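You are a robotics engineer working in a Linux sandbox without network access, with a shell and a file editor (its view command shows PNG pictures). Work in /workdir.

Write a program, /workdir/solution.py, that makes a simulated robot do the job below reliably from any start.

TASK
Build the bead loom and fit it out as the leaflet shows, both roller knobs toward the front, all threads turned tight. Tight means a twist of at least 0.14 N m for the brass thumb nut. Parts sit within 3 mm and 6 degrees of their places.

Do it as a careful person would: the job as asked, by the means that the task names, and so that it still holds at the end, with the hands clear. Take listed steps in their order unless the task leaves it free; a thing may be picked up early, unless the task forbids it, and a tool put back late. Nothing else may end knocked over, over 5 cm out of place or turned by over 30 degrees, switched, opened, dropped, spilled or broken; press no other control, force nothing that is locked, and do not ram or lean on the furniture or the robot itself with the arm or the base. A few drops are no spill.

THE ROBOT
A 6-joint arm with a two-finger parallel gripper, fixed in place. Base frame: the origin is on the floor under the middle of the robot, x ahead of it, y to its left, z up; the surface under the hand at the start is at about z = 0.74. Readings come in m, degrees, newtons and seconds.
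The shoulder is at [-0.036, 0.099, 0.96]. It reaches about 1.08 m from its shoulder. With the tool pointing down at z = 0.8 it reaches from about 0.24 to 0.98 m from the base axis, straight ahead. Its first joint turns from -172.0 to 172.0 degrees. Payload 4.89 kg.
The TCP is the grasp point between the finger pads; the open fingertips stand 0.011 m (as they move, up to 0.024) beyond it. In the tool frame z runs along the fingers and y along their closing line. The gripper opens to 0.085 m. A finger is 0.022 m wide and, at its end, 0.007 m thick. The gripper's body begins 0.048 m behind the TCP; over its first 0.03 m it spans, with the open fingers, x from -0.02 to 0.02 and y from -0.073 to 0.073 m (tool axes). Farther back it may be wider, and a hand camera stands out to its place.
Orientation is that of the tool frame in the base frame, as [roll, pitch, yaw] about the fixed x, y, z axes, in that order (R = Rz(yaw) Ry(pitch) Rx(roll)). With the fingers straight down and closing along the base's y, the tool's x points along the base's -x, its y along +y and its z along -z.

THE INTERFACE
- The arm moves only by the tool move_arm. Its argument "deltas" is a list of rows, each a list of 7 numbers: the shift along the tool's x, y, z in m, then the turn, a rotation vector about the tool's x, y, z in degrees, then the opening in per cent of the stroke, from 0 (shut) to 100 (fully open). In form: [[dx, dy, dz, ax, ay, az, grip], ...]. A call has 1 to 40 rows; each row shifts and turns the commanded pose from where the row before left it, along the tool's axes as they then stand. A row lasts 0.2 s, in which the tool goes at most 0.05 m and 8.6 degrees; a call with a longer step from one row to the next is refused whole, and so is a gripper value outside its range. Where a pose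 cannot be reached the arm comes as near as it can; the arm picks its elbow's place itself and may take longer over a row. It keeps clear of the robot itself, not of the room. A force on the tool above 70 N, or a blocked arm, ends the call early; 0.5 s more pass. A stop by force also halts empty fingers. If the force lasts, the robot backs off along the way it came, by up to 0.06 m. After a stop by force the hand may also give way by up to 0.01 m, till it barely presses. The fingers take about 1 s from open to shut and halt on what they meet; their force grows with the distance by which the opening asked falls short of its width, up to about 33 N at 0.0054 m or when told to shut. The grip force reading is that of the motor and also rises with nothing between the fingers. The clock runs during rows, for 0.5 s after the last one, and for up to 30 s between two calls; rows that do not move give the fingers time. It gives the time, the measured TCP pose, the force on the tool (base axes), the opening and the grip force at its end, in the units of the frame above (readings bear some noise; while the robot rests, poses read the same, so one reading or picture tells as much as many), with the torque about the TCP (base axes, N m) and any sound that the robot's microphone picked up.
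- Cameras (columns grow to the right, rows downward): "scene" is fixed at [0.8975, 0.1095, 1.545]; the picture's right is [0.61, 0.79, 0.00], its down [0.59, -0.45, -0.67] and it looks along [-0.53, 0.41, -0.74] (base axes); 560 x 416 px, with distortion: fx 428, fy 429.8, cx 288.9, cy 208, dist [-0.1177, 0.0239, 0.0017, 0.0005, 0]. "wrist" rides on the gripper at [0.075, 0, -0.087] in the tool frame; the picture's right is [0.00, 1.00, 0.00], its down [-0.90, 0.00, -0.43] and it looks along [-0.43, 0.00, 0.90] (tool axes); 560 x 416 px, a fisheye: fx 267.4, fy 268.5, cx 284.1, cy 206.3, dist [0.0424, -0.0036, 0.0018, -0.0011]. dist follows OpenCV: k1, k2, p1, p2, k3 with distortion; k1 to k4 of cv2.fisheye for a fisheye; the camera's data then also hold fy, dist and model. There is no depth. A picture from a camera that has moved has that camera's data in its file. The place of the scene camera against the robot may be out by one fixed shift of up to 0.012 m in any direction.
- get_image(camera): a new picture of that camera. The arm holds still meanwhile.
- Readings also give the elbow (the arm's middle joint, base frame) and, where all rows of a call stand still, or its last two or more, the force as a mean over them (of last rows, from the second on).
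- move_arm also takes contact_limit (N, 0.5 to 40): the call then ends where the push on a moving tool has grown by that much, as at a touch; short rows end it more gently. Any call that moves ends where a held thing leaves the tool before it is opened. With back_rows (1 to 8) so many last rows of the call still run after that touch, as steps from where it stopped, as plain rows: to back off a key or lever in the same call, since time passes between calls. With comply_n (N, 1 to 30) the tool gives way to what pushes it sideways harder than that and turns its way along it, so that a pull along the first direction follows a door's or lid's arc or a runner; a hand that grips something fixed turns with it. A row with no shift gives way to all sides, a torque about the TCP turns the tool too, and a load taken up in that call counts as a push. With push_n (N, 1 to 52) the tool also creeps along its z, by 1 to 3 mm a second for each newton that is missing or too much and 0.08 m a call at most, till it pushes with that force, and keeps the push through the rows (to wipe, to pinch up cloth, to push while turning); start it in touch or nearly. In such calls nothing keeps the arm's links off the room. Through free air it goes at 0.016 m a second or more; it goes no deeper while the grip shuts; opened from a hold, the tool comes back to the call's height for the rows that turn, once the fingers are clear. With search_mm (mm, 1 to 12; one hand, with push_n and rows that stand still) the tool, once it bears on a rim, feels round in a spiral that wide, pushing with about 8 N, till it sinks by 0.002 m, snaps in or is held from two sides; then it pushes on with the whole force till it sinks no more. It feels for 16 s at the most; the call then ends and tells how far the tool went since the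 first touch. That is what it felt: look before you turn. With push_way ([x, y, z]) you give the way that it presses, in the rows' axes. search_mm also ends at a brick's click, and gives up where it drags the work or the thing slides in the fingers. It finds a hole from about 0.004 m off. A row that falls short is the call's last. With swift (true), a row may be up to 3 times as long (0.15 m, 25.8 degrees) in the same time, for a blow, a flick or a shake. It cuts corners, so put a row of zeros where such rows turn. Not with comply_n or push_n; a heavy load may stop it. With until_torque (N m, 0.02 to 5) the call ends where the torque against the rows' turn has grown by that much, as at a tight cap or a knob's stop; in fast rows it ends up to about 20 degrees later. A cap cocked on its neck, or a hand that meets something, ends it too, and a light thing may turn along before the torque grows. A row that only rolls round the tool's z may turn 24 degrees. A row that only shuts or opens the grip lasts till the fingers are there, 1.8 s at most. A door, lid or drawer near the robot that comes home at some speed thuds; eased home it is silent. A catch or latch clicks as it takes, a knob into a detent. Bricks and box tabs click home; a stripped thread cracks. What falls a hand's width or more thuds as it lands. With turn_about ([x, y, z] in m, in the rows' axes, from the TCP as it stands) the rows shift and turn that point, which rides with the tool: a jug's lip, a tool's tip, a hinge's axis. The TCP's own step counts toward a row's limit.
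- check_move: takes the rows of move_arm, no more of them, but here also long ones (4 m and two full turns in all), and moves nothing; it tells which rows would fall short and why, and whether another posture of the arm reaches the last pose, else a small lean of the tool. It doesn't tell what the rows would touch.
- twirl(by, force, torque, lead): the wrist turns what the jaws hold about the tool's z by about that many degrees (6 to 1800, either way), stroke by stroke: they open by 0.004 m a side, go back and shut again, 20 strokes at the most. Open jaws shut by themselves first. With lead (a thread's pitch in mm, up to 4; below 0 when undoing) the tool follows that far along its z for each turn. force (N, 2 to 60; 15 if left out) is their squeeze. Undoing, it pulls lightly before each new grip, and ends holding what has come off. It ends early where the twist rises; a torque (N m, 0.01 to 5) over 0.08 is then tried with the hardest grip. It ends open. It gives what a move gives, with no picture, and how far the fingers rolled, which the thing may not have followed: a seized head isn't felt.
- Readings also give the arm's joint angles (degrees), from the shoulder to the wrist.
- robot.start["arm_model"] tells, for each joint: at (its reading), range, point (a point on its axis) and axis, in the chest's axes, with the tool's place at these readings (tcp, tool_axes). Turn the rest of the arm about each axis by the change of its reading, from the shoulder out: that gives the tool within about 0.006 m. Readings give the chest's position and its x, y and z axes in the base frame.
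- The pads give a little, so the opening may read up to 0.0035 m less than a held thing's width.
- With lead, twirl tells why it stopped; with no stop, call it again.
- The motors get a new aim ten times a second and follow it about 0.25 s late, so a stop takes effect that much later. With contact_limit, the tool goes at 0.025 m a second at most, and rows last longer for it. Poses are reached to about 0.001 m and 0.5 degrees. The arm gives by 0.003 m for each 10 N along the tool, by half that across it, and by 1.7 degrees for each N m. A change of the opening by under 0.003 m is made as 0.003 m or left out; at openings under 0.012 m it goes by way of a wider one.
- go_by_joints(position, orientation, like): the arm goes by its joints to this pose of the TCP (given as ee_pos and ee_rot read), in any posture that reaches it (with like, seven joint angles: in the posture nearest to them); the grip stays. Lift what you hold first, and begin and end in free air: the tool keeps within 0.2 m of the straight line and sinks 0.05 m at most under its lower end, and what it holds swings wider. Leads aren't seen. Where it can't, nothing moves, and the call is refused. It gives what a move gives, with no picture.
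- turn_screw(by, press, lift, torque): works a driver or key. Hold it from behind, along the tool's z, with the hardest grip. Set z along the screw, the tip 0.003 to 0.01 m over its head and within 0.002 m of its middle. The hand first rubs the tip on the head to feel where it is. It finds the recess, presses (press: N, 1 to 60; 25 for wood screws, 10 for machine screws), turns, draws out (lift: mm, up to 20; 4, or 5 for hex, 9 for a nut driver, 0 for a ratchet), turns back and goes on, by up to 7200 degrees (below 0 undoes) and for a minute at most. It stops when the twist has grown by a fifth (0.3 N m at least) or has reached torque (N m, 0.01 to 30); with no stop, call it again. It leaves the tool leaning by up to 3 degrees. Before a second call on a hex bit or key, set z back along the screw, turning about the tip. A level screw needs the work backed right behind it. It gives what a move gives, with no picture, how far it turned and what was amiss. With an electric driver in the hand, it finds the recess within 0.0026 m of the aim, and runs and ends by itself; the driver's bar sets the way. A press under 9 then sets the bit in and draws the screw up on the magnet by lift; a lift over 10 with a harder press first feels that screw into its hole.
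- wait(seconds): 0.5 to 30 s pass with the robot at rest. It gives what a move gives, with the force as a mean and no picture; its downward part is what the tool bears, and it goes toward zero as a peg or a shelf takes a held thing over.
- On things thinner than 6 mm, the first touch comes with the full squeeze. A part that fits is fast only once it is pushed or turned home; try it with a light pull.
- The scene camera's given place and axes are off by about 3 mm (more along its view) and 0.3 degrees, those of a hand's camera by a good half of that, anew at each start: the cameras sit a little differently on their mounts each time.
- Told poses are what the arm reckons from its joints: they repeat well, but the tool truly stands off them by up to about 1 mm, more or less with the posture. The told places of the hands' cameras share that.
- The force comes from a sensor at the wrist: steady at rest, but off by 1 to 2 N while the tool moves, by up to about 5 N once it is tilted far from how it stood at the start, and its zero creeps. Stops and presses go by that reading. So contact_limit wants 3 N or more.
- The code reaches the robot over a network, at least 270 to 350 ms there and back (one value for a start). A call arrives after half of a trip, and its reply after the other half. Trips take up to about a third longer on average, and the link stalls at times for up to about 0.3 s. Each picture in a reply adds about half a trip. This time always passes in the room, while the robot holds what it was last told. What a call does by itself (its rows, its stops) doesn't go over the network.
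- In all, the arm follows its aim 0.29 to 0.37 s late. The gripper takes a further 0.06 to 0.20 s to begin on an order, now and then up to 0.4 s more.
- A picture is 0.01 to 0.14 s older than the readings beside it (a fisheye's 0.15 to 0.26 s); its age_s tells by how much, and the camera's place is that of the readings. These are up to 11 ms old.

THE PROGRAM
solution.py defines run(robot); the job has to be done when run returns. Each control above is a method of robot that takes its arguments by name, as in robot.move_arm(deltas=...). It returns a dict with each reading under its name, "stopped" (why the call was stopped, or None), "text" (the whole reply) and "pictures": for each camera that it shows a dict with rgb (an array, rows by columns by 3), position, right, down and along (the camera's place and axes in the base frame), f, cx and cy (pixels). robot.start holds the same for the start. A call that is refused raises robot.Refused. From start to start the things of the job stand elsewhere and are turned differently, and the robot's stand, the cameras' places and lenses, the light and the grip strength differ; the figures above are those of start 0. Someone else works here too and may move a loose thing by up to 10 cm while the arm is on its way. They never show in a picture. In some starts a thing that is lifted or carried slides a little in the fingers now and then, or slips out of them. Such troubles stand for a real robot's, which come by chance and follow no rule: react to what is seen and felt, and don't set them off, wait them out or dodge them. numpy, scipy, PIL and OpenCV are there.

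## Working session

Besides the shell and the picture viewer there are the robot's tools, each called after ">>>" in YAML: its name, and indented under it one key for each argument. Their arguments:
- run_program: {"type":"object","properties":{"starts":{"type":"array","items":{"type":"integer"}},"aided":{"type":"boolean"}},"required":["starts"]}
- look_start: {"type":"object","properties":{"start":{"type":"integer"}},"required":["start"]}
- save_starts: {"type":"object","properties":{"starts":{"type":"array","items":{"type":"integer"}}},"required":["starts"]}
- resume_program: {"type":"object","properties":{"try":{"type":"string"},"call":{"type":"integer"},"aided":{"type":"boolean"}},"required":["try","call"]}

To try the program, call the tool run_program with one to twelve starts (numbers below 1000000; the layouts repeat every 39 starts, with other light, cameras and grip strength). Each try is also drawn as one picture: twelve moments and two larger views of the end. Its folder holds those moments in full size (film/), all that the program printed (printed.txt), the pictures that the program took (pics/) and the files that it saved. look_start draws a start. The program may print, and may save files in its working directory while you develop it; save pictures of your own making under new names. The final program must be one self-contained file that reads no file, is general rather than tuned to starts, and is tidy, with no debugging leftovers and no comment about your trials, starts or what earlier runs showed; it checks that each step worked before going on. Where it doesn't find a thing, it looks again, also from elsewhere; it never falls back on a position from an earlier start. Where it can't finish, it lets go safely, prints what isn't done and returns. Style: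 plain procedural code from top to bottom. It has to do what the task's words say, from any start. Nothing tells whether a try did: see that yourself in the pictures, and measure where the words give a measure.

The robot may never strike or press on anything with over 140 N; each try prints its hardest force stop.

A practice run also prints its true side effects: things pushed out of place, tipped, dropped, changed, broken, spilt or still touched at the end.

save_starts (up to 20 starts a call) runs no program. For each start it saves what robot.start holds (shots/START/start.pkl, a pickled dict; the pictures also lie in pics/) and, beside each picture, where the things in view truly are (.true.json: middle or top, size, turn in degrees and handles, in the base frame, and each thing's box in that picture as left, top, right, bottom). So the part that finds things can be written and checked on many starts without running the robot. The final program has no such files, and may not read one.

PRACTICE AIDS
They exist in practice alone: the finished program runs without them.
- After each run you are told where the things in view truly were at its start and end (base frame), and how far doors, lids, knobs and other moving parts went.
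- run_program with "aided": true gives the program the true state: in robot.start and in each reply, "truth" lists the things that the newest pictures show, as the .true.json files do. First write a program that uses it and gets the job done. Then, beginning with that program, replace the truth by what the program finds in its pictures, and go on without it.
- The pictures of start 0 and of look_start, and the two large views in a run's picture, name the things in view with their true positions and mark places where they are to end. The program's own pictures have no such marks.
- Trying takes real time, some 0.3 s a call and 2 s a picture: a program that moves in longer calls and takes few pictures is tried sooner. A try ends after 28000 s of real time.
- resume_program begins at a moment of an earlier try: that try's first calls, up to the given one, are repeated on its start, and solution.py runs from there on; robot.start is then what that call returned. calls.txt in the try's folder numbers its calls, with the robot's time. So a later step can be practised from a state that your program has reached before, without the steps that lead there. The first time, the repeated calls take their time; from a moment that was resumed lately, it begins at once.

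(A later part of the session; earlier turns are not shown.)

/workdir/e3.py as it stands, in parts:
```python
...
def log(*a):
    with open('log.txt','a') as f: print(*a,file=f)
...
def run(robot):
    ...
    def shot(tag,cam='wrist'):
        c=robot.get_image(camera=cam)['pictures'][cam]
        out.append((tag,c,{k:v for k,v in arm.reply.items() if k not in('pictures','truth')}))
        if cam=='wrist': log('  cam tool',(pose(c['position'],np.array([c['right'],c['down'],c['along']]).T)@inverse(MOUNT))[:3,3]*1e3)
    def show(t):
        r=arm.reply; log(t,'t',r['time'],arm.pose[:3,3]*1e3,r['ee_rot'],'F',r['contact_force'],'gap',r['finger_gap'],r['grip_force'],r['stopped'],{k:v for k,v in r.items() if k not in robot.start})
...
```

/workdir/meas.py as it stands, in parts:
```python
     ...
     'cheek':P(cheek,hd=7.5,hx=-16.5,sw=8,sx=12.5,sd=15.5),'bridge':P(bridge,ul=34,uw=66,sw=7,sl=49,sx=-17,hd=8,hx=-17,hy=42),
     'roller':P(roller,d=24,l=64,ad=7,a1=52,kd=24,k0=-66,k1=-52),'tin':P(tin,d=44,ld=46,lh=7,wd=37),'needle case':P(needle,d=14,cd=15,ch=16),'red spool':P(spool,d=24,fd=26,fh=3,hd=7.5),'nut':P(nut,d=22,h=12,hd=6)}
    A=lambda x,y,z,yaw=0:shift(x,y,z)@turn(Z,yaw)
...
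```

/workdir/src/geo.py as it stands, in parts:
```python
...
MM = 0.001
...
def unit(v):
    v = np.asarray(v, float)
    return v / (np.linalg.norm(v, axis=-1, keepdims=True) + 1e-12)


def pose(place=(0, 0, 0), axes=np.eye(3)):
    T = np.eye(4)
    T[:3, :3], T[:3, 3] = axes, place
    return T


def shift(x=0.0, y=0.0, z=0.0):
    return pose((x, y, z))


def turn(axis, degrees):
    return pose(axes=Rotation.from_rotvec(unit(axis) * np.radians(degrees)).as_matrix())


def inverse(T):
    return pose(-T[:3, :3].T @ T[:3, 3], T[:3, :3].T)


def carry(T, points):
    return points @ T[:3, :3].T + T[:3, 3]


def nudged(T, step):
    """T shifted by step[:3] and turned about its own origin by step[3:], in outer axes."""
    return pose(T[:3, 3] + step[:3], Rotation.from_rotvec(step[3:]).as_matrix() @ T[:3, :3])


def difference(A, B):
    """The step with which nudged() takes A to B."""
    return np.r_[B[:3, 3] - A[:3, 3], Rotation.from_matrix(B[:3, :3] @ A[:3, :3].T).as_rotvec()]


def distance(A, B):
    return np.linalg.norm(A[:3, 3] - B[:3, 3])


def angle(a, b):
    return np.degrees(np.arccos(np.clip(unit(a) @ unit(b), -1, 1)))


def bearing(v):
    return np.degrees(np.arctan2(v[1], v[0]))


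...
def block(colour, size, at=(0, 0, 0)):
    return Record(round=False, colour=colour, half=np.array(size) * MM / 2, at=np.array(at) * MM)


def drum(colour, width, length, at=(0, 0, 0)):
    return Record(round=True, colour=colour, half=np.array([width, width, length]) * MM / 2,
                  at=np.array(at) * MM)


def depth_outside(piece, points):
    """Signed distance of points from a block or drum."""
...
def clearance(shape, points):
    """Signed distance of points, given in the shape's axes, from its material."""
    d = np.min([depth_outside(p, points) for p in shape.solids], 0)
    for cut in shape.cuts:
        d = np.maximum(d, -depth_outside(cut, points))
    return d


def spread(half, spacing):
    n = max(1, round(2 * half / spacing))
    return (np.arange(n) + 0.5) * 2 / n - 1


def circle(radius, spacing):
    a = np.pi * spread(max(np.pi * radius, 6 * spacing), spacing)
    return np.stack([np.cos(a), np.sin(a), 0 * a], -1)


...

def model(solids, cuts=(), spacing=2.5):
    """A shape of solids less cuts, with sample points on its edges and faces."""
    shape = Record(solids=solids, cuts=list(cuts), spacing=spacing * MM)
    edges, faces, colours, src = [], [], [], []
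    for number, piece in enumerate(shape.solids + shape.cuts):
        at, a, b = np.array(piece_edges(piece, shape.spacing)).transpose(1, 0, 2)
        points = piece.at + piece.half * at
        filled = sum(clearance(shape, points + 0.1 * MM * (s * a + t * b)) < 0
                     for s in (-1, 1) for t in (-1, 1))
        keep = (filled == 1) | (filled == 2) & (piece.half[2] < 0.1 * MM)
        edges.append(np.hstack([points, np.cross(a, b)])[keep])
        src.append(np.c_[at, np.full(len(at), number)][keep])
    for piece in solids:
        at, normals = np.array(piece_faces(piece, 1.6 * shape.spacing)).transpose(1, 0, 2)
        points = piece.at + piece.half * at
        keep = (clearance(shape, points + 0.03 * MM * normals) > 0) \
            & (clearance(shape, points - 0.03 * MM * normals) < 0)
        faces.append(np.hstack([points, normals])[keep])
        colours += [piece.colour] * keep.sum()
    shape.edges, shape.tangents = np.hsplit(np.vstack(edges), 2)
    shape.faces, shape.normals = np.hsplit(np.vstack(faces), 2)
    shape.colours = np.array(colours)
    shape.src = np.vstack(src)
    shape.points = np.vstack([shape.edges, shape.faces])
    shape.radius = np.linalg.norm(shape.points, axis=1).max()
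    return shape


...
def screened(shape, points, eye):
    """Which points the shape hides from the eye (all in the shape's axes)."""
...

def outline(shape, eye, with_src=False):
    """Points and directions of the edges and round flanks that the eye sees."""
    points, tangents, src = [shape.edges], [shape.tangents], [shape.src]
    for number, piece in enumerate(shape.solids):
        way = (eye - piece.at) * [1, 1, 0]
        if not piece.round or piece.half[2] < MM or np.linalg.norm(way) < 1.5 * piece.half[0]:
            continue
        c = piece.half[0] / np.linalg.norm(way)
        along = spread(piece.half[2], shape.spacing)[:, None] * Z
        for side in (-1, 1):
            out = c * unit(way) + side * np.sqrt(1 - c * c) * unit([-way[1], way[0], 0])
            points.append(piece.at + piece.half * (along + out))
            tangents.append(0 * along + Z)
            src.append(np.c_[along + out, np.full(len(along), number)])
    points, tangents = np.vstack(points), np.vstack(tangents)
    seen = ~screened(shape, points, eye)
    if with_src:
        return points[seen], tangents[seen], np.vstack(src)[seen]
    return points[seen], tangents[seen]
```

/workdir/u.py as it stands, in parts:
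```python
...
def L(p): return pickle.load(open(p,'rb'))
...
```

```bash
cd /workdir; python3 - <<'E'
s=open('src/geo.py').read()
s=s.replace("edges, faces, colours, src = [], [], [], []","edges, faces, colours = [], [], []").replace("    for number, piece in enumerate(shape.solids + shape.cuts):","    for piece in shape.solids + shape.cuts:")
s=s.replace("        src.append(np.c_[at, np.full(len(at), number)][keep])\n","").replace("    shape.src = np.vstack(src)\n","")
a=s.index("def outline(")
s=s[:a]+'''def outline(shape, eye):
    """Points and directions of the edges and round flanks that the eye sees."""
    points, tangents = [shape.edges], [shape.tangents]
    for piece in shape.solids:
        way = (eye - piece.at) * [1, 1, 0]
        if not piece.round or piece.half[2] < MM or np.linalg.norm(way) < 1.5 * piece.half[0]:
            continue
        c = piece.half[0] / np.linalg.norm(way)
        along = spread(piece.half[2], shape.spacing)[:, None] * Z
        for side in (-1, 1):
            out = c * unit(way) + side * np.sqrt(1 - c * c) * unit([-way[1], way[0], 0])
            points.append(piece.at + piece.half * (along + out))
            tangents.append(0 * along + Z)
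    points, tangents = np.vstack(points), np.vstack(tangents)
    seen = ~screened(shape, points, eye)
    return points[seen], tangents[seen]


def facing(shape, eye):
    """Points and colours of the faces that the eye sees."""
    seen = (np.sum(unit(eye - shape.faces) * shape.normals, 1) > 0.3) & (shape.colours != ANY)
    seen[seen] = ~screened(shape, shape.faces[seen], eye)
    return shape.faces[seen], shape.colours[seen]
'''
s=s.replace('''def model(solids, cuts=(), spacing=2.5):
    """A shape of solids less cuts, with sample points on its edges and faces."""
    shape = Record(solids=solids, cuts=list(cuts), spacing=spacing * MM)''','''def model(solids, cuts=(), spacing=2.5, rests=((Z, 0),), twins=()):
    """A shape of solids less cuts, with sample points on its edges and faces.

    rests: each way it may lie, as (its axis that points up, the turn after which it looks alike).
    twins: the axes about which half a turn changes only details of its look.
    """
    shape = Record(solids=solids, cuts=list(cuts), spacing=spacing * MM, rests=rests, templates={},
                   twins=[np.eye(4)] + [turn(axis, 180) for axis in twins])''')
s=s.replace('''def bearing(v):''','''def swing(a, b):
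    """The shortest turn that takes direction a to direction b."""
    axis = np.cross(a, b)
    return turn(axis if np.linalg.norm(axis) > 1e-9 else np.cross(a, [0.6, 0.5, 0.6]), angle(a, b))


def bearing(v):''')
import shutil; shutil.copy('src/geo.py','geo_meas.py')
open('src/geo.py','w').write(s)
E
cat > src/kit.py <<'E'


# ---------------------------------------------------------------- the kit (models in mm)

TABLE = 0.74
PINE, WALNUT, FELT, BRASS, RED, BLUE, TEAL, PINK, PLAIN, ANY = range(10)
# Per colour: hue and its spread (degrees), least and greatest saturation, in log-RGB.
PALETTE = np.array([[-55, 10, 0.2, 0.58], [-32, 11, 0.12, 0.6], [113, 35, 0.04, 0.18],
                    [-76, 10, 0.48, 4], [-2, 12, 0.55, 4], [120, 15, 0.3, 4], [180, 20, 0.3, 4],
                    [25, 13, 0.28, 4], [0, 1e4, -1, 0.1]], np.float32)
CORNERS = list(itertools.product((-1, 1), (1, -1)))
HALF_UP = unit([1, 0, 1])

SHAPES = {
    "bed": model([block(PINE, (292, 136, 20), (0, 0, -10))]
                 + [drum(ANY, 5.6, 82, (92.1 * x, 42 * y, 41)) for x, y in CORNERS]
                 + [drum(PINE, 5.8, 23, (x, 44.2, 11.5)) for x in (-46, 0)],
                 [block(ANY, (58.9, 20.3, 6), (108 * x, 42 * y, -3)) for x, y in CORNERS]
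                 + [drum(ANY, 47.3, 6, (0, -25, -3)), drum(ANY, 16, 12, (46, 44.2, -6))],
                 4, [(Z, 180)], [Z]),
    "tray": model([block(PINE, (219, 256, 8)), block(FELT, (212, 249, 0.1), (0, 0, 4.05))],
                  [], 7, [(Z, 180)]),
    "comb block": model([block(PINE, (80, 70, 8))],
                        [block(ANY, (7.3, 51.5, 6), (23.2 * x, 0, 1)) for x in (-1, 1)], 3, [(Z, 180)]),
    "cheek": model([block(PINE, (57, 18, 63))],
                   [drum(ANY, 7.3, 63, (-15.4, 0, 0)), block(ANY, (8.7, 18, 15.8), (13.2, 0, 23.6))],
                   2.5, [(Z, 180), (Y, 180), (X, 180), (unit([0, 5, 2]), 360)], [X, Y, Z]),
    "bridge": model([block(WALNUT, (53, 102, 12))],
                    [block(ANY, (33.4, 67, 12), (9.8, 0, 0)), block(ANY, (6.5, 50.5, 9), (-16.8, 0, 1.5))]
                    + [drum(ANY, 7.5, 12, (-17, 42 * y, 0)) for y in (-1, 1)], 2.5, [(Z, 360)], [X]),
    "roller": model([drum(WALNUT, 24, 64), drum(ANY, 7.2, 104), drum(TEAL, 23.2, 14, (0, 0, -59))],
                    [], 2.5, [(X, 360)]),
    "comb": model([block(PLAIN, (6, 48, 22))], [], 2, [(Z, 180), (X, 180)]),
    "tin": model([drum(PINK, 43.2, 18, (0, 0, -4)), drum(PLAIN, 45.2, 8, (0, 0, 9)),
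                  drum(ANY, 35.7, 0.1, (0, 0, 13.05))], [], 2.5, [(Z, 0), (unit([1, 0, 3]), 360)]),
    "needle case": model([drum(BRASS, 14.1, 44, (0, 0, -8)), drum(ANY, 14.6, 16, (0, 0, 22))],
                         [], 2, [(Z, 0), (X, 360)]),
    "nut": model([drum(BRASS, 21.4, 13)], [drum(ANY, 6.5, 13)], 2, [(Z, 0), (X, 180)]),
}
for spool, thread in (("red spool", RED), ("blue spool", BLUE)):
    SHAPES[spool] = model([drum(thread, 24.7, 30)] + [drum(PINE, 25.7, 3, (0, 0, z)) for z in (-16.5, 16.5)],
                          [drum(ANY, 7.8, 36)], 2, [(Z, 0), (X, 180), (HALF_UP, 360)])


def fingertip(gap):
    """How far the fingertips stand beyond the TCP at this opening."""
    return np.sqrt(0.0575 ** 2 - (gap / 2 - 0.0055) ** 2) - 0.0339


def hand_blocks(gap):
    """The fingers, their links and the palm in tool axes, as (low corner, high corner)."""
    y, z = gap / 2 / MM, fingertip(gap) / MM
    wide = max(y + 32, 64)
    side = [((-11, y, z - 38), (11, y + 7.5, z)),
            ((-8, y + 7, z - 38), (8, y + 13, z - 9)),
            ((-14, y + 1, z - 58), (14, y + 17, z - 37)),
            ((-14, y + 17, z - 58), (14, y + 32, z - 44)),
            ((-20, min(y, 14), -90), (20, wide, z - 56))]
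    other = [((a[0], -b[1], a[2]), (b[0], -a[1], b[2])) for a, b in side]
    return np.array(side + other + [((-32, -38, -90), (32, 38, -64))]) * MM
E
cat > src/cam.py <<'E'


# ---------------------------------------------------------------- pictures

MOUNT = pose((0.075, 0, -0.088), Rotation.from_euler("xyz", (-25.5, 0, 90), degrees=True).as_matrix())
CANVAS, CANVAS_FOCUS = 720, 250
LOOSE = np.array([0.02, 0.02, 0.01, 0.3, 0.3, 0.5])
LEVEL = np.array([0.02, 0.02, 0.0005, 0.002, 0.002, 0.5])

world = Record(things=[], views=[], mount_error=np.eye(4), tall=np.zeros((0, 3)))


def project(view, points):
    """Pixel places, in the fisheye picture, of points given in the base frame."""
    q = (points - view.pose[:3, 3]) @ view.pose[:3, :3]
    r = np.hypot(q[..., 0], q[..., 1]) + 1e-12
    t = np.arctan2(r, q[..., 2])
    s, k = np.minimum(t * t, 3), view.dist
    scale = t * (1 + s * (k[0] + s * (k[1] + s * (k[2] + s * k[3])))) / r
    return q[..., :2] * scale[..., None] * view.focus + view.centre


def sample(image, pixels):
    """Bilinear values of an image at an array of pixel places; zero outside it."""
    if pixels.size == 0:
        return np.zeros(pixels.shape[:-1] + image.shape[2:], image.dtype)
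    grid = pixels.reshape(len(pixels), -1, 2).astype(np.float32)
    return cv2.remap(image, grid, None, cv2.INTER_LINEAR).reshape(pixels.shape[:-1] + image.shape[2:])


def in_sight(view, points):
    return sample(view.free, project(view, points)) > 254


def as_view(picture, gap):
    """A white-balanced picture with its camera, and a mask of what the hand leaves free."""
    axes = np.transpose([picture["right"], picture["down"], picture["along"]])
    told = pose(picture["position"], Rotation.from_matrix(axes).as_matrix())
    view = Record(told=told, pose=told @ world.mount_error, tool=told @ inverse(MOUNT), maps=None,
                  dist=picture["dist"], focus=np.array([picture["f"], picture["fy"]]),
                  centre=np.array([picture["cx"], picture["cy"]]))
    image = cv2.GaussianBlur(picture["rgb"].astype(np.float32), (0, 0), 0.7) + 4
    view.free = np.zeros(image.shape[:2], np.uint8)
    cv2.circle(view.free, view.centre.astype(int), int(1.08 * view.focus[0]), 255, -1)
    view.free[:3] = view.free[-3:] = view.free[:, :3] = view.free[:, -3:] = 0
    grid = np.array(list(itertools.product((0, 0.5, 1), repeat=3)))
    for low, high in hand_blocks(gap):
        hull = cv2.convexHull(project(view, carry(view.tool, low + grid * (high - low))).astype(np.int32))
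        cv2.fillConvexPoly(view.free, hull, 0)
    view.free = cv2.erode(view.free, np.ones((7, 7)))
    some = np.log(image[::4, ::4][view.free[::4, ::4] > 0])
    grey = some[np.ptp(some, axis=1) <= max(0.2, np.percentile(np.ptp(some, axis=1), 15))]
    white = np.median(grey[grey[:, 1] >= np.median(grey[:, 1])], 0)
    view.image = image * np.exp(np.log(180) - white).astype(np.float32)
    return view


def likeness(rgb, colour):
    """How well pixels match a colour of the palette (or one colour each), from 0 to 1."""
    logs = np.log(rgb + 1e-3)
    a, b = logs[..., 0] - logs[..., 1], logs[..., 2] - logs[..., 1]
    hue, width, low, high = PALETTE[colour].T
    off = (np.degrees(np.arctan2(b, a)) - hue + 180) % 360 - 180
    level = np.hypot(a, b)
    inside = np.minimum((level - low) / (0.5 * np.abs(low)), (high - level) / (0.4 * high))
    return np.exp(-0.5 * (off / width) ** 2) * np.clip(inside + 0.5, 0, 1)


# ---------------------------------------------------------------- fitting a model to pictures

def unscreened(view, points, T, others):
    """Which points, of a thing at pose T, neither the hand nor the other things hide."""
    seen, eye = in_sight(view, points), view.pose[:3, 3]
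    way, size = unit(eye - T[:3, 3]), np.linalg.norm(points - T[:3, 3], axis=1).max(initial=0)
    for other in others:
        shape, d = SHAPES[other.name], other.pose[:3, 3] - T[:3, 3]
        if other.name != "tray" and np.linalg.norm(d - max(d @ way, 0) * way) < size + shape.radius:
            back = inverse(other.pose)
            seen[seen] = ~screened(shape, carry(back, points[seen] + MM * way), carry(back, eye))
    return seen


def visible_edges(name, T, view, others):
    """The visible edge points and directions of a thing, in its own axes."""
    points, tangents = outline(SHAPES[name], carry(inverse(T), view.pose[:3, 3]))
    seen = unscreened(view, carry(T, points), T, others)
    return points[seen], tangents[seen]


def edge_offsets(view, points, tangents, reach):
    """Seek the picture's edges across the model's: offsets (px), contrasts, and px per metre."""
    pixels = project(view, points[:, None] + 1e-5 * np.vstack([0 * X, X, Y, Z]))
    slopes = (pixels[:, 1:] - pixels[:, :1]) / 1e-5
    along = np.einsum("nk,nkj->nj", tangents, slopes)
    long_enough = np.linalg.norm(along, axis=1) > 0.3 * np.linalg.norm(slopes, axis=2).max(1)
    along = unit(along)
    across = along[:, ::-1] * [-1, 1]
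    steps = np.arange(-reach - 1.5, reach + 1.6, 0.5)
    line = pixels[:, :1] + steps[:, None] * across[:, None]
    profile = sum(sample(view.image, line + k * along[:, None]) for k in (-1.5, 0, 1.5)) / 3
    change = profile[:, 4:] - profile[:, :-4]
    tint = change - change.mean(-1, keepdims=True)
    contrast = np.sqrt(np.mean(change ** 2 + 4 * tint ** 2, -1)) / (profile.mean((1, 2))[:, None] + 15)
    before, here, after, steps = contrast[:, :-2], contrast[:, 1:-1], contrast[:, 2:], steps[3:-3]
    merit = ((here >= before) & (here > after)) * np.minimum(here, 0.3) * np.exp(-1.4 * (steps / reach) ** 2)
    best = np.arange(len(points)), merit.argmax(1)
    bend = np.minimum(before[best] - 2 * here[best] + after[best], -1e-6)
    offsets = steps[best[1]] + np.clip(0.25 * (before[best] - after[best]) / bend, -0.25, 0.25)
    return offsets, here[best] * (merit[best] > 0) * long_enough, np.einsum("nkj,nj->nk", slopes, across)


def firmness(name, contrast):
    """How surely a contrast marks an edge of this thing; bare metal stands out little."""
    faint = 0.02 if name == "comb" else 0.035
    return np.clip(contrast / faint - 1, 0, 2) / 2


def edge_equations(name, T, view, edges, reach):
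    """Weighted linear equations that tie a small move of the thing to the edges seen."""
    points = carry(T, edges[0])
    offsets, contrast, slopes = edge_offsets(view, points, edges[1] @ T[:3, :3].T, reach)
    weights = np.sqrt(firmness(name, contrast) / (1 + (offsets / (0.35 * reach)) ** 2))
    return points, slopes * weights[:, None], offsets * weights


def fit(name, guess, views, others=(), give=LOOSE, reaches=(5, 4, 3, 3, 2, 2, 1.5), axes=np.eye(3)):
    """The pose near the guess that suits the pictures; `give` is the guess's doubt along `axes`."""
    frame = np.kron(np.eye(2), axes)
    prior = frame @ np.diag(give ** -2.0) @ frame.T
    T = guess
    for count, reach in enumerate(reaches):
        if count % 3 == 0:
            edges = [visible_edges(name, T, view, others) for view in views]
        H, g = prior.copy(), prior @ difference(T, guess)
        for view, seen in zip(views, edges):
            if len(seen[0]):
                points, slopes, offsets = edge_equations(name, T, view, seen, reach)
                A = np.hstack([slopes, np.cross(points - T[:3, 3], slopes)])
                H, g = H + A.T @ A, g + A.T @ offsets
        T = nudged(T, np.linalg.solve(H, g))
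    return T


def support(name, T, views, others=()):
    """How well edges and colours bear out a thing at this pose, from 0 to 1."""
    edges, colours = [], []
    for view in views:
        points, tangents = visible_edges(name, T, view, others)
        if len(points):
            offsets, contrast, _ = edge_offsets(view, carry(T, points), tangents @ T[:3, :3].T, 2)
            edges += list(firmness(name, contrast) * np.exp(-0.5 * (offsets / 0.8) ** 2))
        points, wanted = facing(SHAPES[name], carry(inverse(T), view.pose[:3, 3]))
        seen = unscreened(view, carry(T, points), T, others)
        colours += list(likeness(sample(view.image, project(view, carry(T, points[seen]))), wanted[seen]))
    return sum(edges) / (len(edges) + 12) * np.sqrt(sum(colours) / (len(colours) + 3))


def teeth(T, views):
    """How strongly the comb's teeth show along the edge that this pose takes for its top."""
    y, total = np.linspace(-0.021, 0.021, 85), 0
    wave = np.exp(2j * np.pi * y / 0.00286) * np.hanning(len(y))
    for view in views:
        eye = carry(inverse(T), view.pose[:3, 3])
        for x, z in [(0.003 * np.sign(eye[0]), 0.0097)] + [(0, 0.011)] * int(eye[2] > 0.02):
            line = carry(T, np.c_[0 * y + x, y, 0 * y + z])
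            if in_sight(view, line).all():
                grey = np.log(sample(view.image, project(view, line)).mean(1))
                total += np.abs((grey - grey.mean()) @ wave) / len(y)
    return total


def best_twin(name, T, views, others=()):
    """Of the poses with the same outline, the one whose details the pictures show."""
    if name == "comb":
        return max((T, T @ turn(Y, 180)), key=lambda P: teeth(P, views) + 0.002 * P[2, 2])
    twins = [T @ twin for twin in SHAPES[name].twins]
    if len(twins) == 1:
        return T
    return max(twins, key=lambda P: support(name, P, views, others) + 0.005 * P[2, 2])


def best_views(views, place, count):
    """Near views of a place, from as different sides as there are."""
    spots = place + 0.02 * np.array([0 * X, X, -X, Y, -Y])
    left, chosen = [v for v in views if in_sight(v, spots).sum() >= 4], []

    def merit(view):
        way = view.pose[:3, 3] - place
        apart = min([angle(way, v.pose[:3, 3] - place) for v in chosen] + [35])
        return (apart + 5) / (way @ way)

    while left and len(chosen) < count:
        chosen.append(left.pop(int(np.argmax([merit(view) for view in left]))))
    return chosen


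# ---------------------------------------------------------------- searching pictures for a model

def overhead_maps(view):
    """The view as a camera looking straight down would see it: 9 colour maps, 8 edge maps."""
    if view.maps is None:
        u = (np.arange(CANVAS) - CANVAS / 2) / CANVAS_FOCUS
        pixels = project(view, view.pose[:3, 3] + np.stack(np.broadcast_arrays(u, u[:, None], -1), -1))
        image, free = sample(view.image, pixels), sample(view.free, pixels) > 254
        small = cv2.GaussianBlur(view.image, (0, 0), 0.6)
        maps = [sample(likeness(small, colour), pixels) for colour in range(ANY)]
        image = cv2.GaussianBlur(image, (0, 0), 0.8)
        level = cv2.blur(image.mean(2), (7, 7)) + 15
        image = image + 1.2 * (image - image.mean(2, keepdims=True))
        gx, gy = (cv2.Sobel(image, cv2.CV_32F, k, 1 - k) / 4 for k in (1, 0))
        xx, xy, yy = (cv2.blur((a * b).mean(2), (3, 3)) / level ** 2 for a, b in ((gx, gx), (gx, gy), (gy, gy)))
        for a in np.arange(8) * np.pi / 8:
            across = xx * np.sin(a) ** 2 - xy * np.sin(2 * a) + yy * np.cos(a) ** 2
            edge = np.maximum(across - 3 * (xx + yy - across), 0)
            edge = cv2.dilate(edge / (edge + 0.06 ** 2), np.ones((3, 3)))
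            maps.append(cv2.GaussianBlur(edge, (0, 0), 1.2))
        view.maps = np.where(free, np.array(maps) * 255, 70).astype(np.uint8)
    return view.maps


def template(shape, eye, count):
    """Edge points, their directions, face points and their colours, as seen from a direction."""
    key = tuple(np.round(6 * unit(eye)))
    if key not in shape.templates:
        eye = unit(key) * (0.2 + shape.radius)
        (points, tangents), (faces, colours) = outline(shape, eye), facing(shape, eye)
        if not len(faces):
            faces, colours = shape.faces[:1], shape.colours[:1]
        a, b = (np.linspace(0, len(p) - 1, n).astype(int) for p, n in ((points, count), (faces, count // 2)))
        shape.templates[key] = points[a], tangents[a], faces[b], colours[b]
    return shape.templates[key]


def stances(name, levels):
    """The poses over the origin in which a thing may rest on surfaces at these heights."""
    shape, poses = SHAPES[name], []
    for up, period in shape.rests:
        T = swing(up, Z)
        foot = carry(T, shape.points)[:, 2].min()
        turns = max(1, round(np.radians(period) * min(shape.radius, 0.1) / 0.008))
        poses += [shift(z=level - foot) @ turn(Z, period * k / turns) @ T
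                  for level in (levels if np.max(up) > 0.99 else levels[:1]) for k in range(turns)]
    return np.array(poses)


def rate_stances(name, view, poses, places):
    """Edge and colour marks of each pose shifted to each place, in one view."""
    shape, eye = SHAPES[name], view.pose[:3, 3]
    count = 120 if shape.radius > 0.1 else 48
    rows = [template(shape, carry(inverse(T), eye - [*places.mean(0), 0]), count) for T in poses]
    points, tangents, faces, colours = (np.array(column) for column in zip(*rows))
    turned = poses[:, :3, :3].transpose(0, 2, 1)
    points = np.hstack([points, faces]) @ turned + poses[:, None, :3, 3] - eye
    tangents, middle = tangents @ turned, points[:, :count] + [*places.mean(0), 0]
    flat = tangents[..., :2] - middle[..., :2] * tangents[..., 2:] / middle[..., 2:]
    ways = np.round(np.arctan2(flat[..., 1], flat[..., 0]) * 8 / np.pi).astype(int) % 8
    scale = (-CANVAS_FOCUS / points[..., 2:]).astype(np.float32)
    index = np.hstack([ANY + ways, colours])[..., None].astype(np.int32)
    for k in (1, 0):
        pixel = (points[..., k, None].astype(np.float32) + places[:, k].astype(np.float32)) * scale
        index = index * CANVAS + np.clip(pixel + (CANVAS / 2 + 0.5), 0, CANVAS - 1).astype(np.int32)
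    values = overhead_maps(view).ravel()[index]
    return np.array([values[:, :count].mean(1), values[:, count:].mean(1)]) / 255


def guesses(name, views, places, count):
    """The most promising rough poses of a thing at these places, no two alike."""
    size, found = SHAPES[name].radius, []
    tiles = np.floor(places / max(0.07, size)) @ [1, 1000]
    for tile in np.unique(tiles):
        here = places[tiles == tile]
        middle = np.array([*here.mean(0), TABLE + 0.02])
        chosen = best_views(views, middle, 4)
        if chosen:
            poses = stances(name, levels_near(name, middle))
            edges, colours = np.mean([rate_stances(name, view, poses, here) for view in chosen], 0)
            marks = edges * np.sqrt(colours)
            for i in np.argsort(-marks.max(1))[:12]:
                for j in np.argsort(-marks[i])[:6]:
                    found.append((marks[i, j], shift(*here[j]) @ poses[i]))
    kept = []
    for _, T in sorted(found, key=lambda f: -f[0])[:60 * count]:
        near = [P for P in kept if distance(P, T) < 0.8 * size]
        if len(kept) < count and len(near) < 4 and not any(alike(name, P, T, 0.3 * size) for P in near):
            kept.append(T)
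    return kept


def alike(name, A, B, tolerance):
    """Whether a thing fills about the same space at two poses."""
    shape = SHAPES[name]
    if distance(A, B) > tolerance + 0.3 * shape.radius:
        return False
    return np.percentile(clearance(shape, carry(inverse(A) @ B, shape.edges[::3])), 90) < 0.4 * tolerance


def levels_near(name, place):
    """Heights of the surfaces near a place that a thing may lie on."""
    levels = [TABLE]
    for thing in world.things:
        shape = SHAPES[thing.name]
        if thing.name in ("tray", "comb block", "bed") and name not in ("tray", "bed"):
            if depth_outside(shape.solids[0], carry(inverse(thing.pose), place)) < 0.06:
                top = thing.pose[2, 3] + shape.solids[0].at[2] + shape.solids[0].half[2]
                levels += [top] * (min(abs(top - level) for level in levels) > 0.003)
    return levels


def coloured_places(name, views, places):
    """Those of the places that show the thing's main colour, or an edge if it has none."""
    shape = SHAPES[name]
    colour = {"tray": FELT, "roller": WALNUT}.get(name, shape.solids[0].colour)
    total, count = np.zeros(len(places)), np.zeros(len(places))
    for view in views:
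        spots = np.c_[places, np.full(len(places), TABLE + 0.018)]
        way = spots - view.pose[:3, 3]
        pixels = way[:, :2] * -CANVAS_FOCUS / way[:, 2:] + CANVAS / 2
        maps = overhead_maps(view)
        width = int((0.05 if name in ("bridge", "tin") else 0.02) * CANVAS_FOCUS / -way[0, 2])
        patch = cv2.blur(maps[ANY:].max(0) if name == "comb" else maps[colour], (width, width))
        weight = in_sight(view, spots) * (np.abs(pixels - CANVAS / 2).max(1) < CANVAS / 2 - 20)
        total, count = total + weight * sample(patch, pixels) / 255, count + weight
    least = {PINE: 0.45, FELT: 0.2, PLAIN: 0.25, PINK: 0.02}.get(colour, 0.1)
    return places[total > least * np.maximum(count, 0.5)]


def overlap(name, T, others):
    """The share of a thing's surface that would lie well inside other things or the table."""
    shape = SHAPES[name]
    points = carry(T, shape.points[::2])
    inside = points[:, 2] < TABLE - 0.004
    for other in others:
        if distance(T, other.pose) < shape.radius + SHAPES[other.name].radius:
            inside |= clearance(SHAPES[other.name], carry(inverse(other.pose), points)) < -0.002
    return inside.mean()


def examine(name, guess, views, others):
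    """Fit a rough pose freely and as lying level; give the better, as a thing with its score."""
    shape = SHAPES[name]
    views = best_views(views, guess[:3, 3], 5)
    T = fit(name, guess, views, others)
    T = fit(name, best_twin(name, T, views, others), views, others, reaches=(3, 2, 1.5))
    score = support(name, T, views, others)
    k = np.abs(T[2, :3]).argmax()
    up = T[:3, k] * np.sign(T[2, k])
    if shape.solids[0].round and k < 2:
        up = unit(Z - T[2, 2] * T[:3, 2])
    if angle(up, Z) < 12:
        level = pose(T[:3, 3], swing(up, Z)[:3, :3] @ T[:3, :3])
        level = fit(name, level, views, others, LEVEL * [1, 1, 6, 1, 1, 1], (3, 2, 1.5))
        level_score = support(name, level, views, others)
        if level_score > 0.96 * score:
            T, score = level, level_score
    foot = carry(T, shape.points)[:, 2].min()
    afloat = max(0, foot - max(levels_near(name, T[:3, 3])) - 0.004)
    score *= max(0, 1 - 4 * overlap(name, T, others)) * max(0.5, 1 - 20 * afloat)
    return Record(name=name, pose=T, score=score)


def search(name, views, places, count, others):
    """Up to `count` things of this name at these places, the surest first."""
    places = coloured_places(name, views, places)
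    for other in others:
        solid = SHAPES[other.name].solids[0]
        if other.name in ("bed", "comb block") and solid.colour == SHAPES[name].solids[0].colour:
            spots = carry(inverse(other.pose), np.c_[places, np.full(len(places), other.pose[2, 3])])
            places = places[np.any(np.abs(spots[:, :2]) > solid.half[:2] - 0.012, 1)]
    tried = [examine(name, T, views, others) for T in guesses(name, views, places, 3 + 4 * count)]
    found = []
    for thing in sorted(tried, key=lambda t: -t.score):
        twice = any(alike(name, f.pose, thing.pose, 0.01) for f in found)
        if len(found) < count and not twice and overlap(name, thing.pose, found) < 0.05:
            found.append(thing)
    return found


def lattice(middle, radius, step):
    u = np.arange(-radius, radius + step / 2, step)
    places = np.stack(np.meshgrid(u, u), -1).reshape(-1, 2)
    return middle[:2] + places[np.hypot(*places.T) <= radius]
E
cat > dev.py <<'E'
import pickle,sys,time,glob,json,os
os.environ.setdefault('OPENBLAS_NUM_THREADS','1')
for _f in open('/workdir/src/ORDER').read().split(): exec(compile(open(f'/workdir/src/{_f}.py').read(),f'src/{_f}.py','exec'))
np.set_printoptions(precision=3,suppress=True,linewidth=170)
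from u import save,grid,L,W,flow
NM={'bead loom bed':'bed','loom cheek':'cheek','loom bridge':'bridge','warp roller':'roller','warp comb':'comb','red thread spool':'red spool','blue thread spool':'blue spool','yellow needle case':'needle case','seed bead tin':'tin','brass thumb nut':'nut'}
def draw(v,things,s=3,crop=True,gain=1.0,pad=8):
    im=cv2.resize(np.clip(v.image*gain*(0.7+0.3*(v.free>0))[...,None],0,255).astype(np.uint8),None,fx=s,fy=s,interpolation=cv2.INTER_CUBIC);al=[]
    for t in things:
        P,_=outline(SHAPES[t.name],carry(inverse(t.pose),v.pose[:3,3]));uv=(project(v,carry(t.pose,P))+0.5)*s-0.5;al.append(uv)
        for u in uv: cv2.circle(im,(int(round(u[0])),int(round(u[1]))),0 if s<3 else 1,(0,255,0),-1)
    if crop:
        a=np.vstack(al);lo=np.maximum(a.min(0)-pad*s,0).astype(int);hi=np.maximum(a.max(0)+pad*s,lo+5).astype(int);im=im[lo[1]:hi[1],lo[0]:hi[0]]
    return np.ascontiguousarray(im)
def data(f):
    tr,out,t=L(f);V=[]
    for tag,c,r in out:
        c['rgb']=cv2.imdecode(c['rgb'],1);v=as_view(c,r['finger_gap']);v.tag=tag;V.append(v)
    return tr,V
def centre(t): return carry(t.pose,np.array([0,0,{'bed':.031,'roller':-.007}.get(t.name,0)]))
def versus(t,tr):
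    c=[x for x in tr if NM.get(x['name'])==t.name];tilt=angle(t.pose[:3,2],Z)
    if not c: return f'{t.name} {t.score:.2f} z{t.pose[2,3]*1e3:.0f} t{tilt:.0f}',False
    x=min(c,key=lambda x:np.linalg.norm(centre(t)-x['centre']));d=np.linalg.norm(centre(t)-x['centre'])*1e3;tt=x['tilt']
    if t.name=='roller': tilt=abs(tilt-90)
    if t.name in('nut','red spool','blue spool'): tilt=min(tilt,180-tilt);tt=min(tt,180-tt)
    if t.name=='nut' and d>15: return f'nut {t.score:.2f} z{t.pose[2,3]*1e3:.0f} t{tilt:.0f}',False
    yaw=(bearing(t.pose[:3,0])-x['yaw']+180)%360-180 if t.name in('bed','cheek','bridge') and tt<30 else 0
    bad=d>4 or abs(tilt-tt)>8 or abs(yaw)>5
    return f"{'**' if bad else ''}{t.name} {t.score:.2f} d{d:.1f}"+(f" t{tilt:.0f}/{tt}" if max(tilt,tt)>3 else '')+(f' yaw{yaw:.0f}' if abs(yaw)>2 else ''),bad
E
echo "geo kit cam kin" > src/ORDER
cat > t2.py <<'E'
from dev import *
for f in sorted(glob.glob('runs/*/data.pkl')):
    if len(sys.argv)>1 and not any(f.endswith(f'start{a}/data.pkl') for a in sys.argv[1:]): continue
    tr,V=data(f);world.things=[];t0=time.time()
    st=[v for v in V if v.tag=='start'];hi=[v for v in V if v.tag=='high'];sv=[v for v in V if v.tag=='survey']
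    b=search('bed',st,lattice(st[0].tool[:3,3],0.7,0.008),1,[]);out=[versus(b[0],tr)[0]]
    world.things+=search('bed',hi,lattice(b[0].pose[:3,3],0.1,0.008),1,[])
    world.things+=search('tray',hi,lattice(b[0].pose[:3,3],0.5,0.008),2,world.things)
    world.things=[examine(t.name,t.pose,sv,[]) for t in world.things]
    P=lattice(b[0].pose[:3,3],0.7,0.004);S=np.c_[P,np.full(len(P),TABLE)]
    P=P[np.min([depth_outside(SHAPES[t.name].solids[0],carry(inverse(t.pose),S)) for t in world.things],0)<0.1]
    tm=[time.time()-t0]
    for n,k in (('comb block',1),('roller',2),('bridge',2),('cheek',4),('tin',1),('needle case',1),('red spool',1),('blue spool',1),('nut',4),('comb',2)):
        t0=time.time();r=search(n,sv,P,k+1,world.things);world.things+=r[:k];tm.append(time.time()-t0)
        for t in r[:k]: t.next=r[k].score if len(r)>k else 0
    print(f,np.round(tm,1),out,' | '.join(versus(t,tr)[0]+(f' ({t.next:.2f})' if getattr(t,'next',0)>0.2 else '') for t in world.things),flush=True)
    pickle.dump(world.things,open(f.replace('data','things'),'wb'))
E
(python3 t2.py 5 8 13 > o1.txt 2>&1 & python3 t2.py 23 33 35 > o2.txt 2>&1; wait); cat o1.txt o2.txt
```

```text
Traceback (most recent call last):
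  File "/workdir/t2.py", line 14, in <module>
    t0=time.time();r=search(n,sv,P,k+1,world.things);world.things+=r[:k];tm.append(time.time()-t0)
                     ~~~~~~^^^^^^^^^^^^^^^^^^^^^^^^^
  File "src/cam.py", line 369, in search
    tried = [examine(name, T, views, others) for T in guesses(name, views, places, 3 + 4 * count)]
                                                      ~~~~~~~^^^^^^^^^^^^^^^^^^^^^^^^^^^^^^^^^^^^
  File "src/cam.py", line 275, in guesses
    poses = stances(name, levels_near(name, middle))
                          ~~~~~~~~~~~^^^^^^^^^^^^^^
  File "src/cam.py", line 305, in levels_near
    levels += [top] * (min(abs(top - level) for level in levels) > 0.003)
              ~~~~~~^~~~~~~~~~~~~~~~~~~~~~~~~~~~~~~~~~~~~~~~~~~~~~~~~~~~~
TypeError: can't multiply sequence by non-int of type 'numpy.bool'
Traceback (most recent call last):
  File "/workdir/t2.py", line 14, in <module>
    t0=time.time();r=search(n,sv,P,k+1,world.things);world.things+=r[:k];tm.append(time.time()-t0)
                     ~~~~~~^^^^^^^^^^^^^^^^^^^^^^^^^
  File "src/cam.py", line 369, in search
    tried = [examine(name, T, views, others) for T in guesses(name, views, places, 3 + 4 * count)]
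                                                      ~~~~~~~^^^^^^^^^^^^^^^^^^^^^^^^^^^^^^^^^^^^
  File "src/cam.py", line 275, in guesses
    poses = stances(name, levels_near(name, middle))
                          ~~~~~~~~~~~^^^^^^^^^^^^^^
  File "src/cam.py", line 305, in levels_near
    levels += [top] * (min(abs(top - level) for level in levels) > 0.003)
              ~~~~~~^~~~~~~~~~~~~~~~~~~~~~~~~~~~~~~~~~~~~~~~~~~~~~~~~~~~~
TypeError: can't multiply sequence by non-int of type 'numpy.bool'
```

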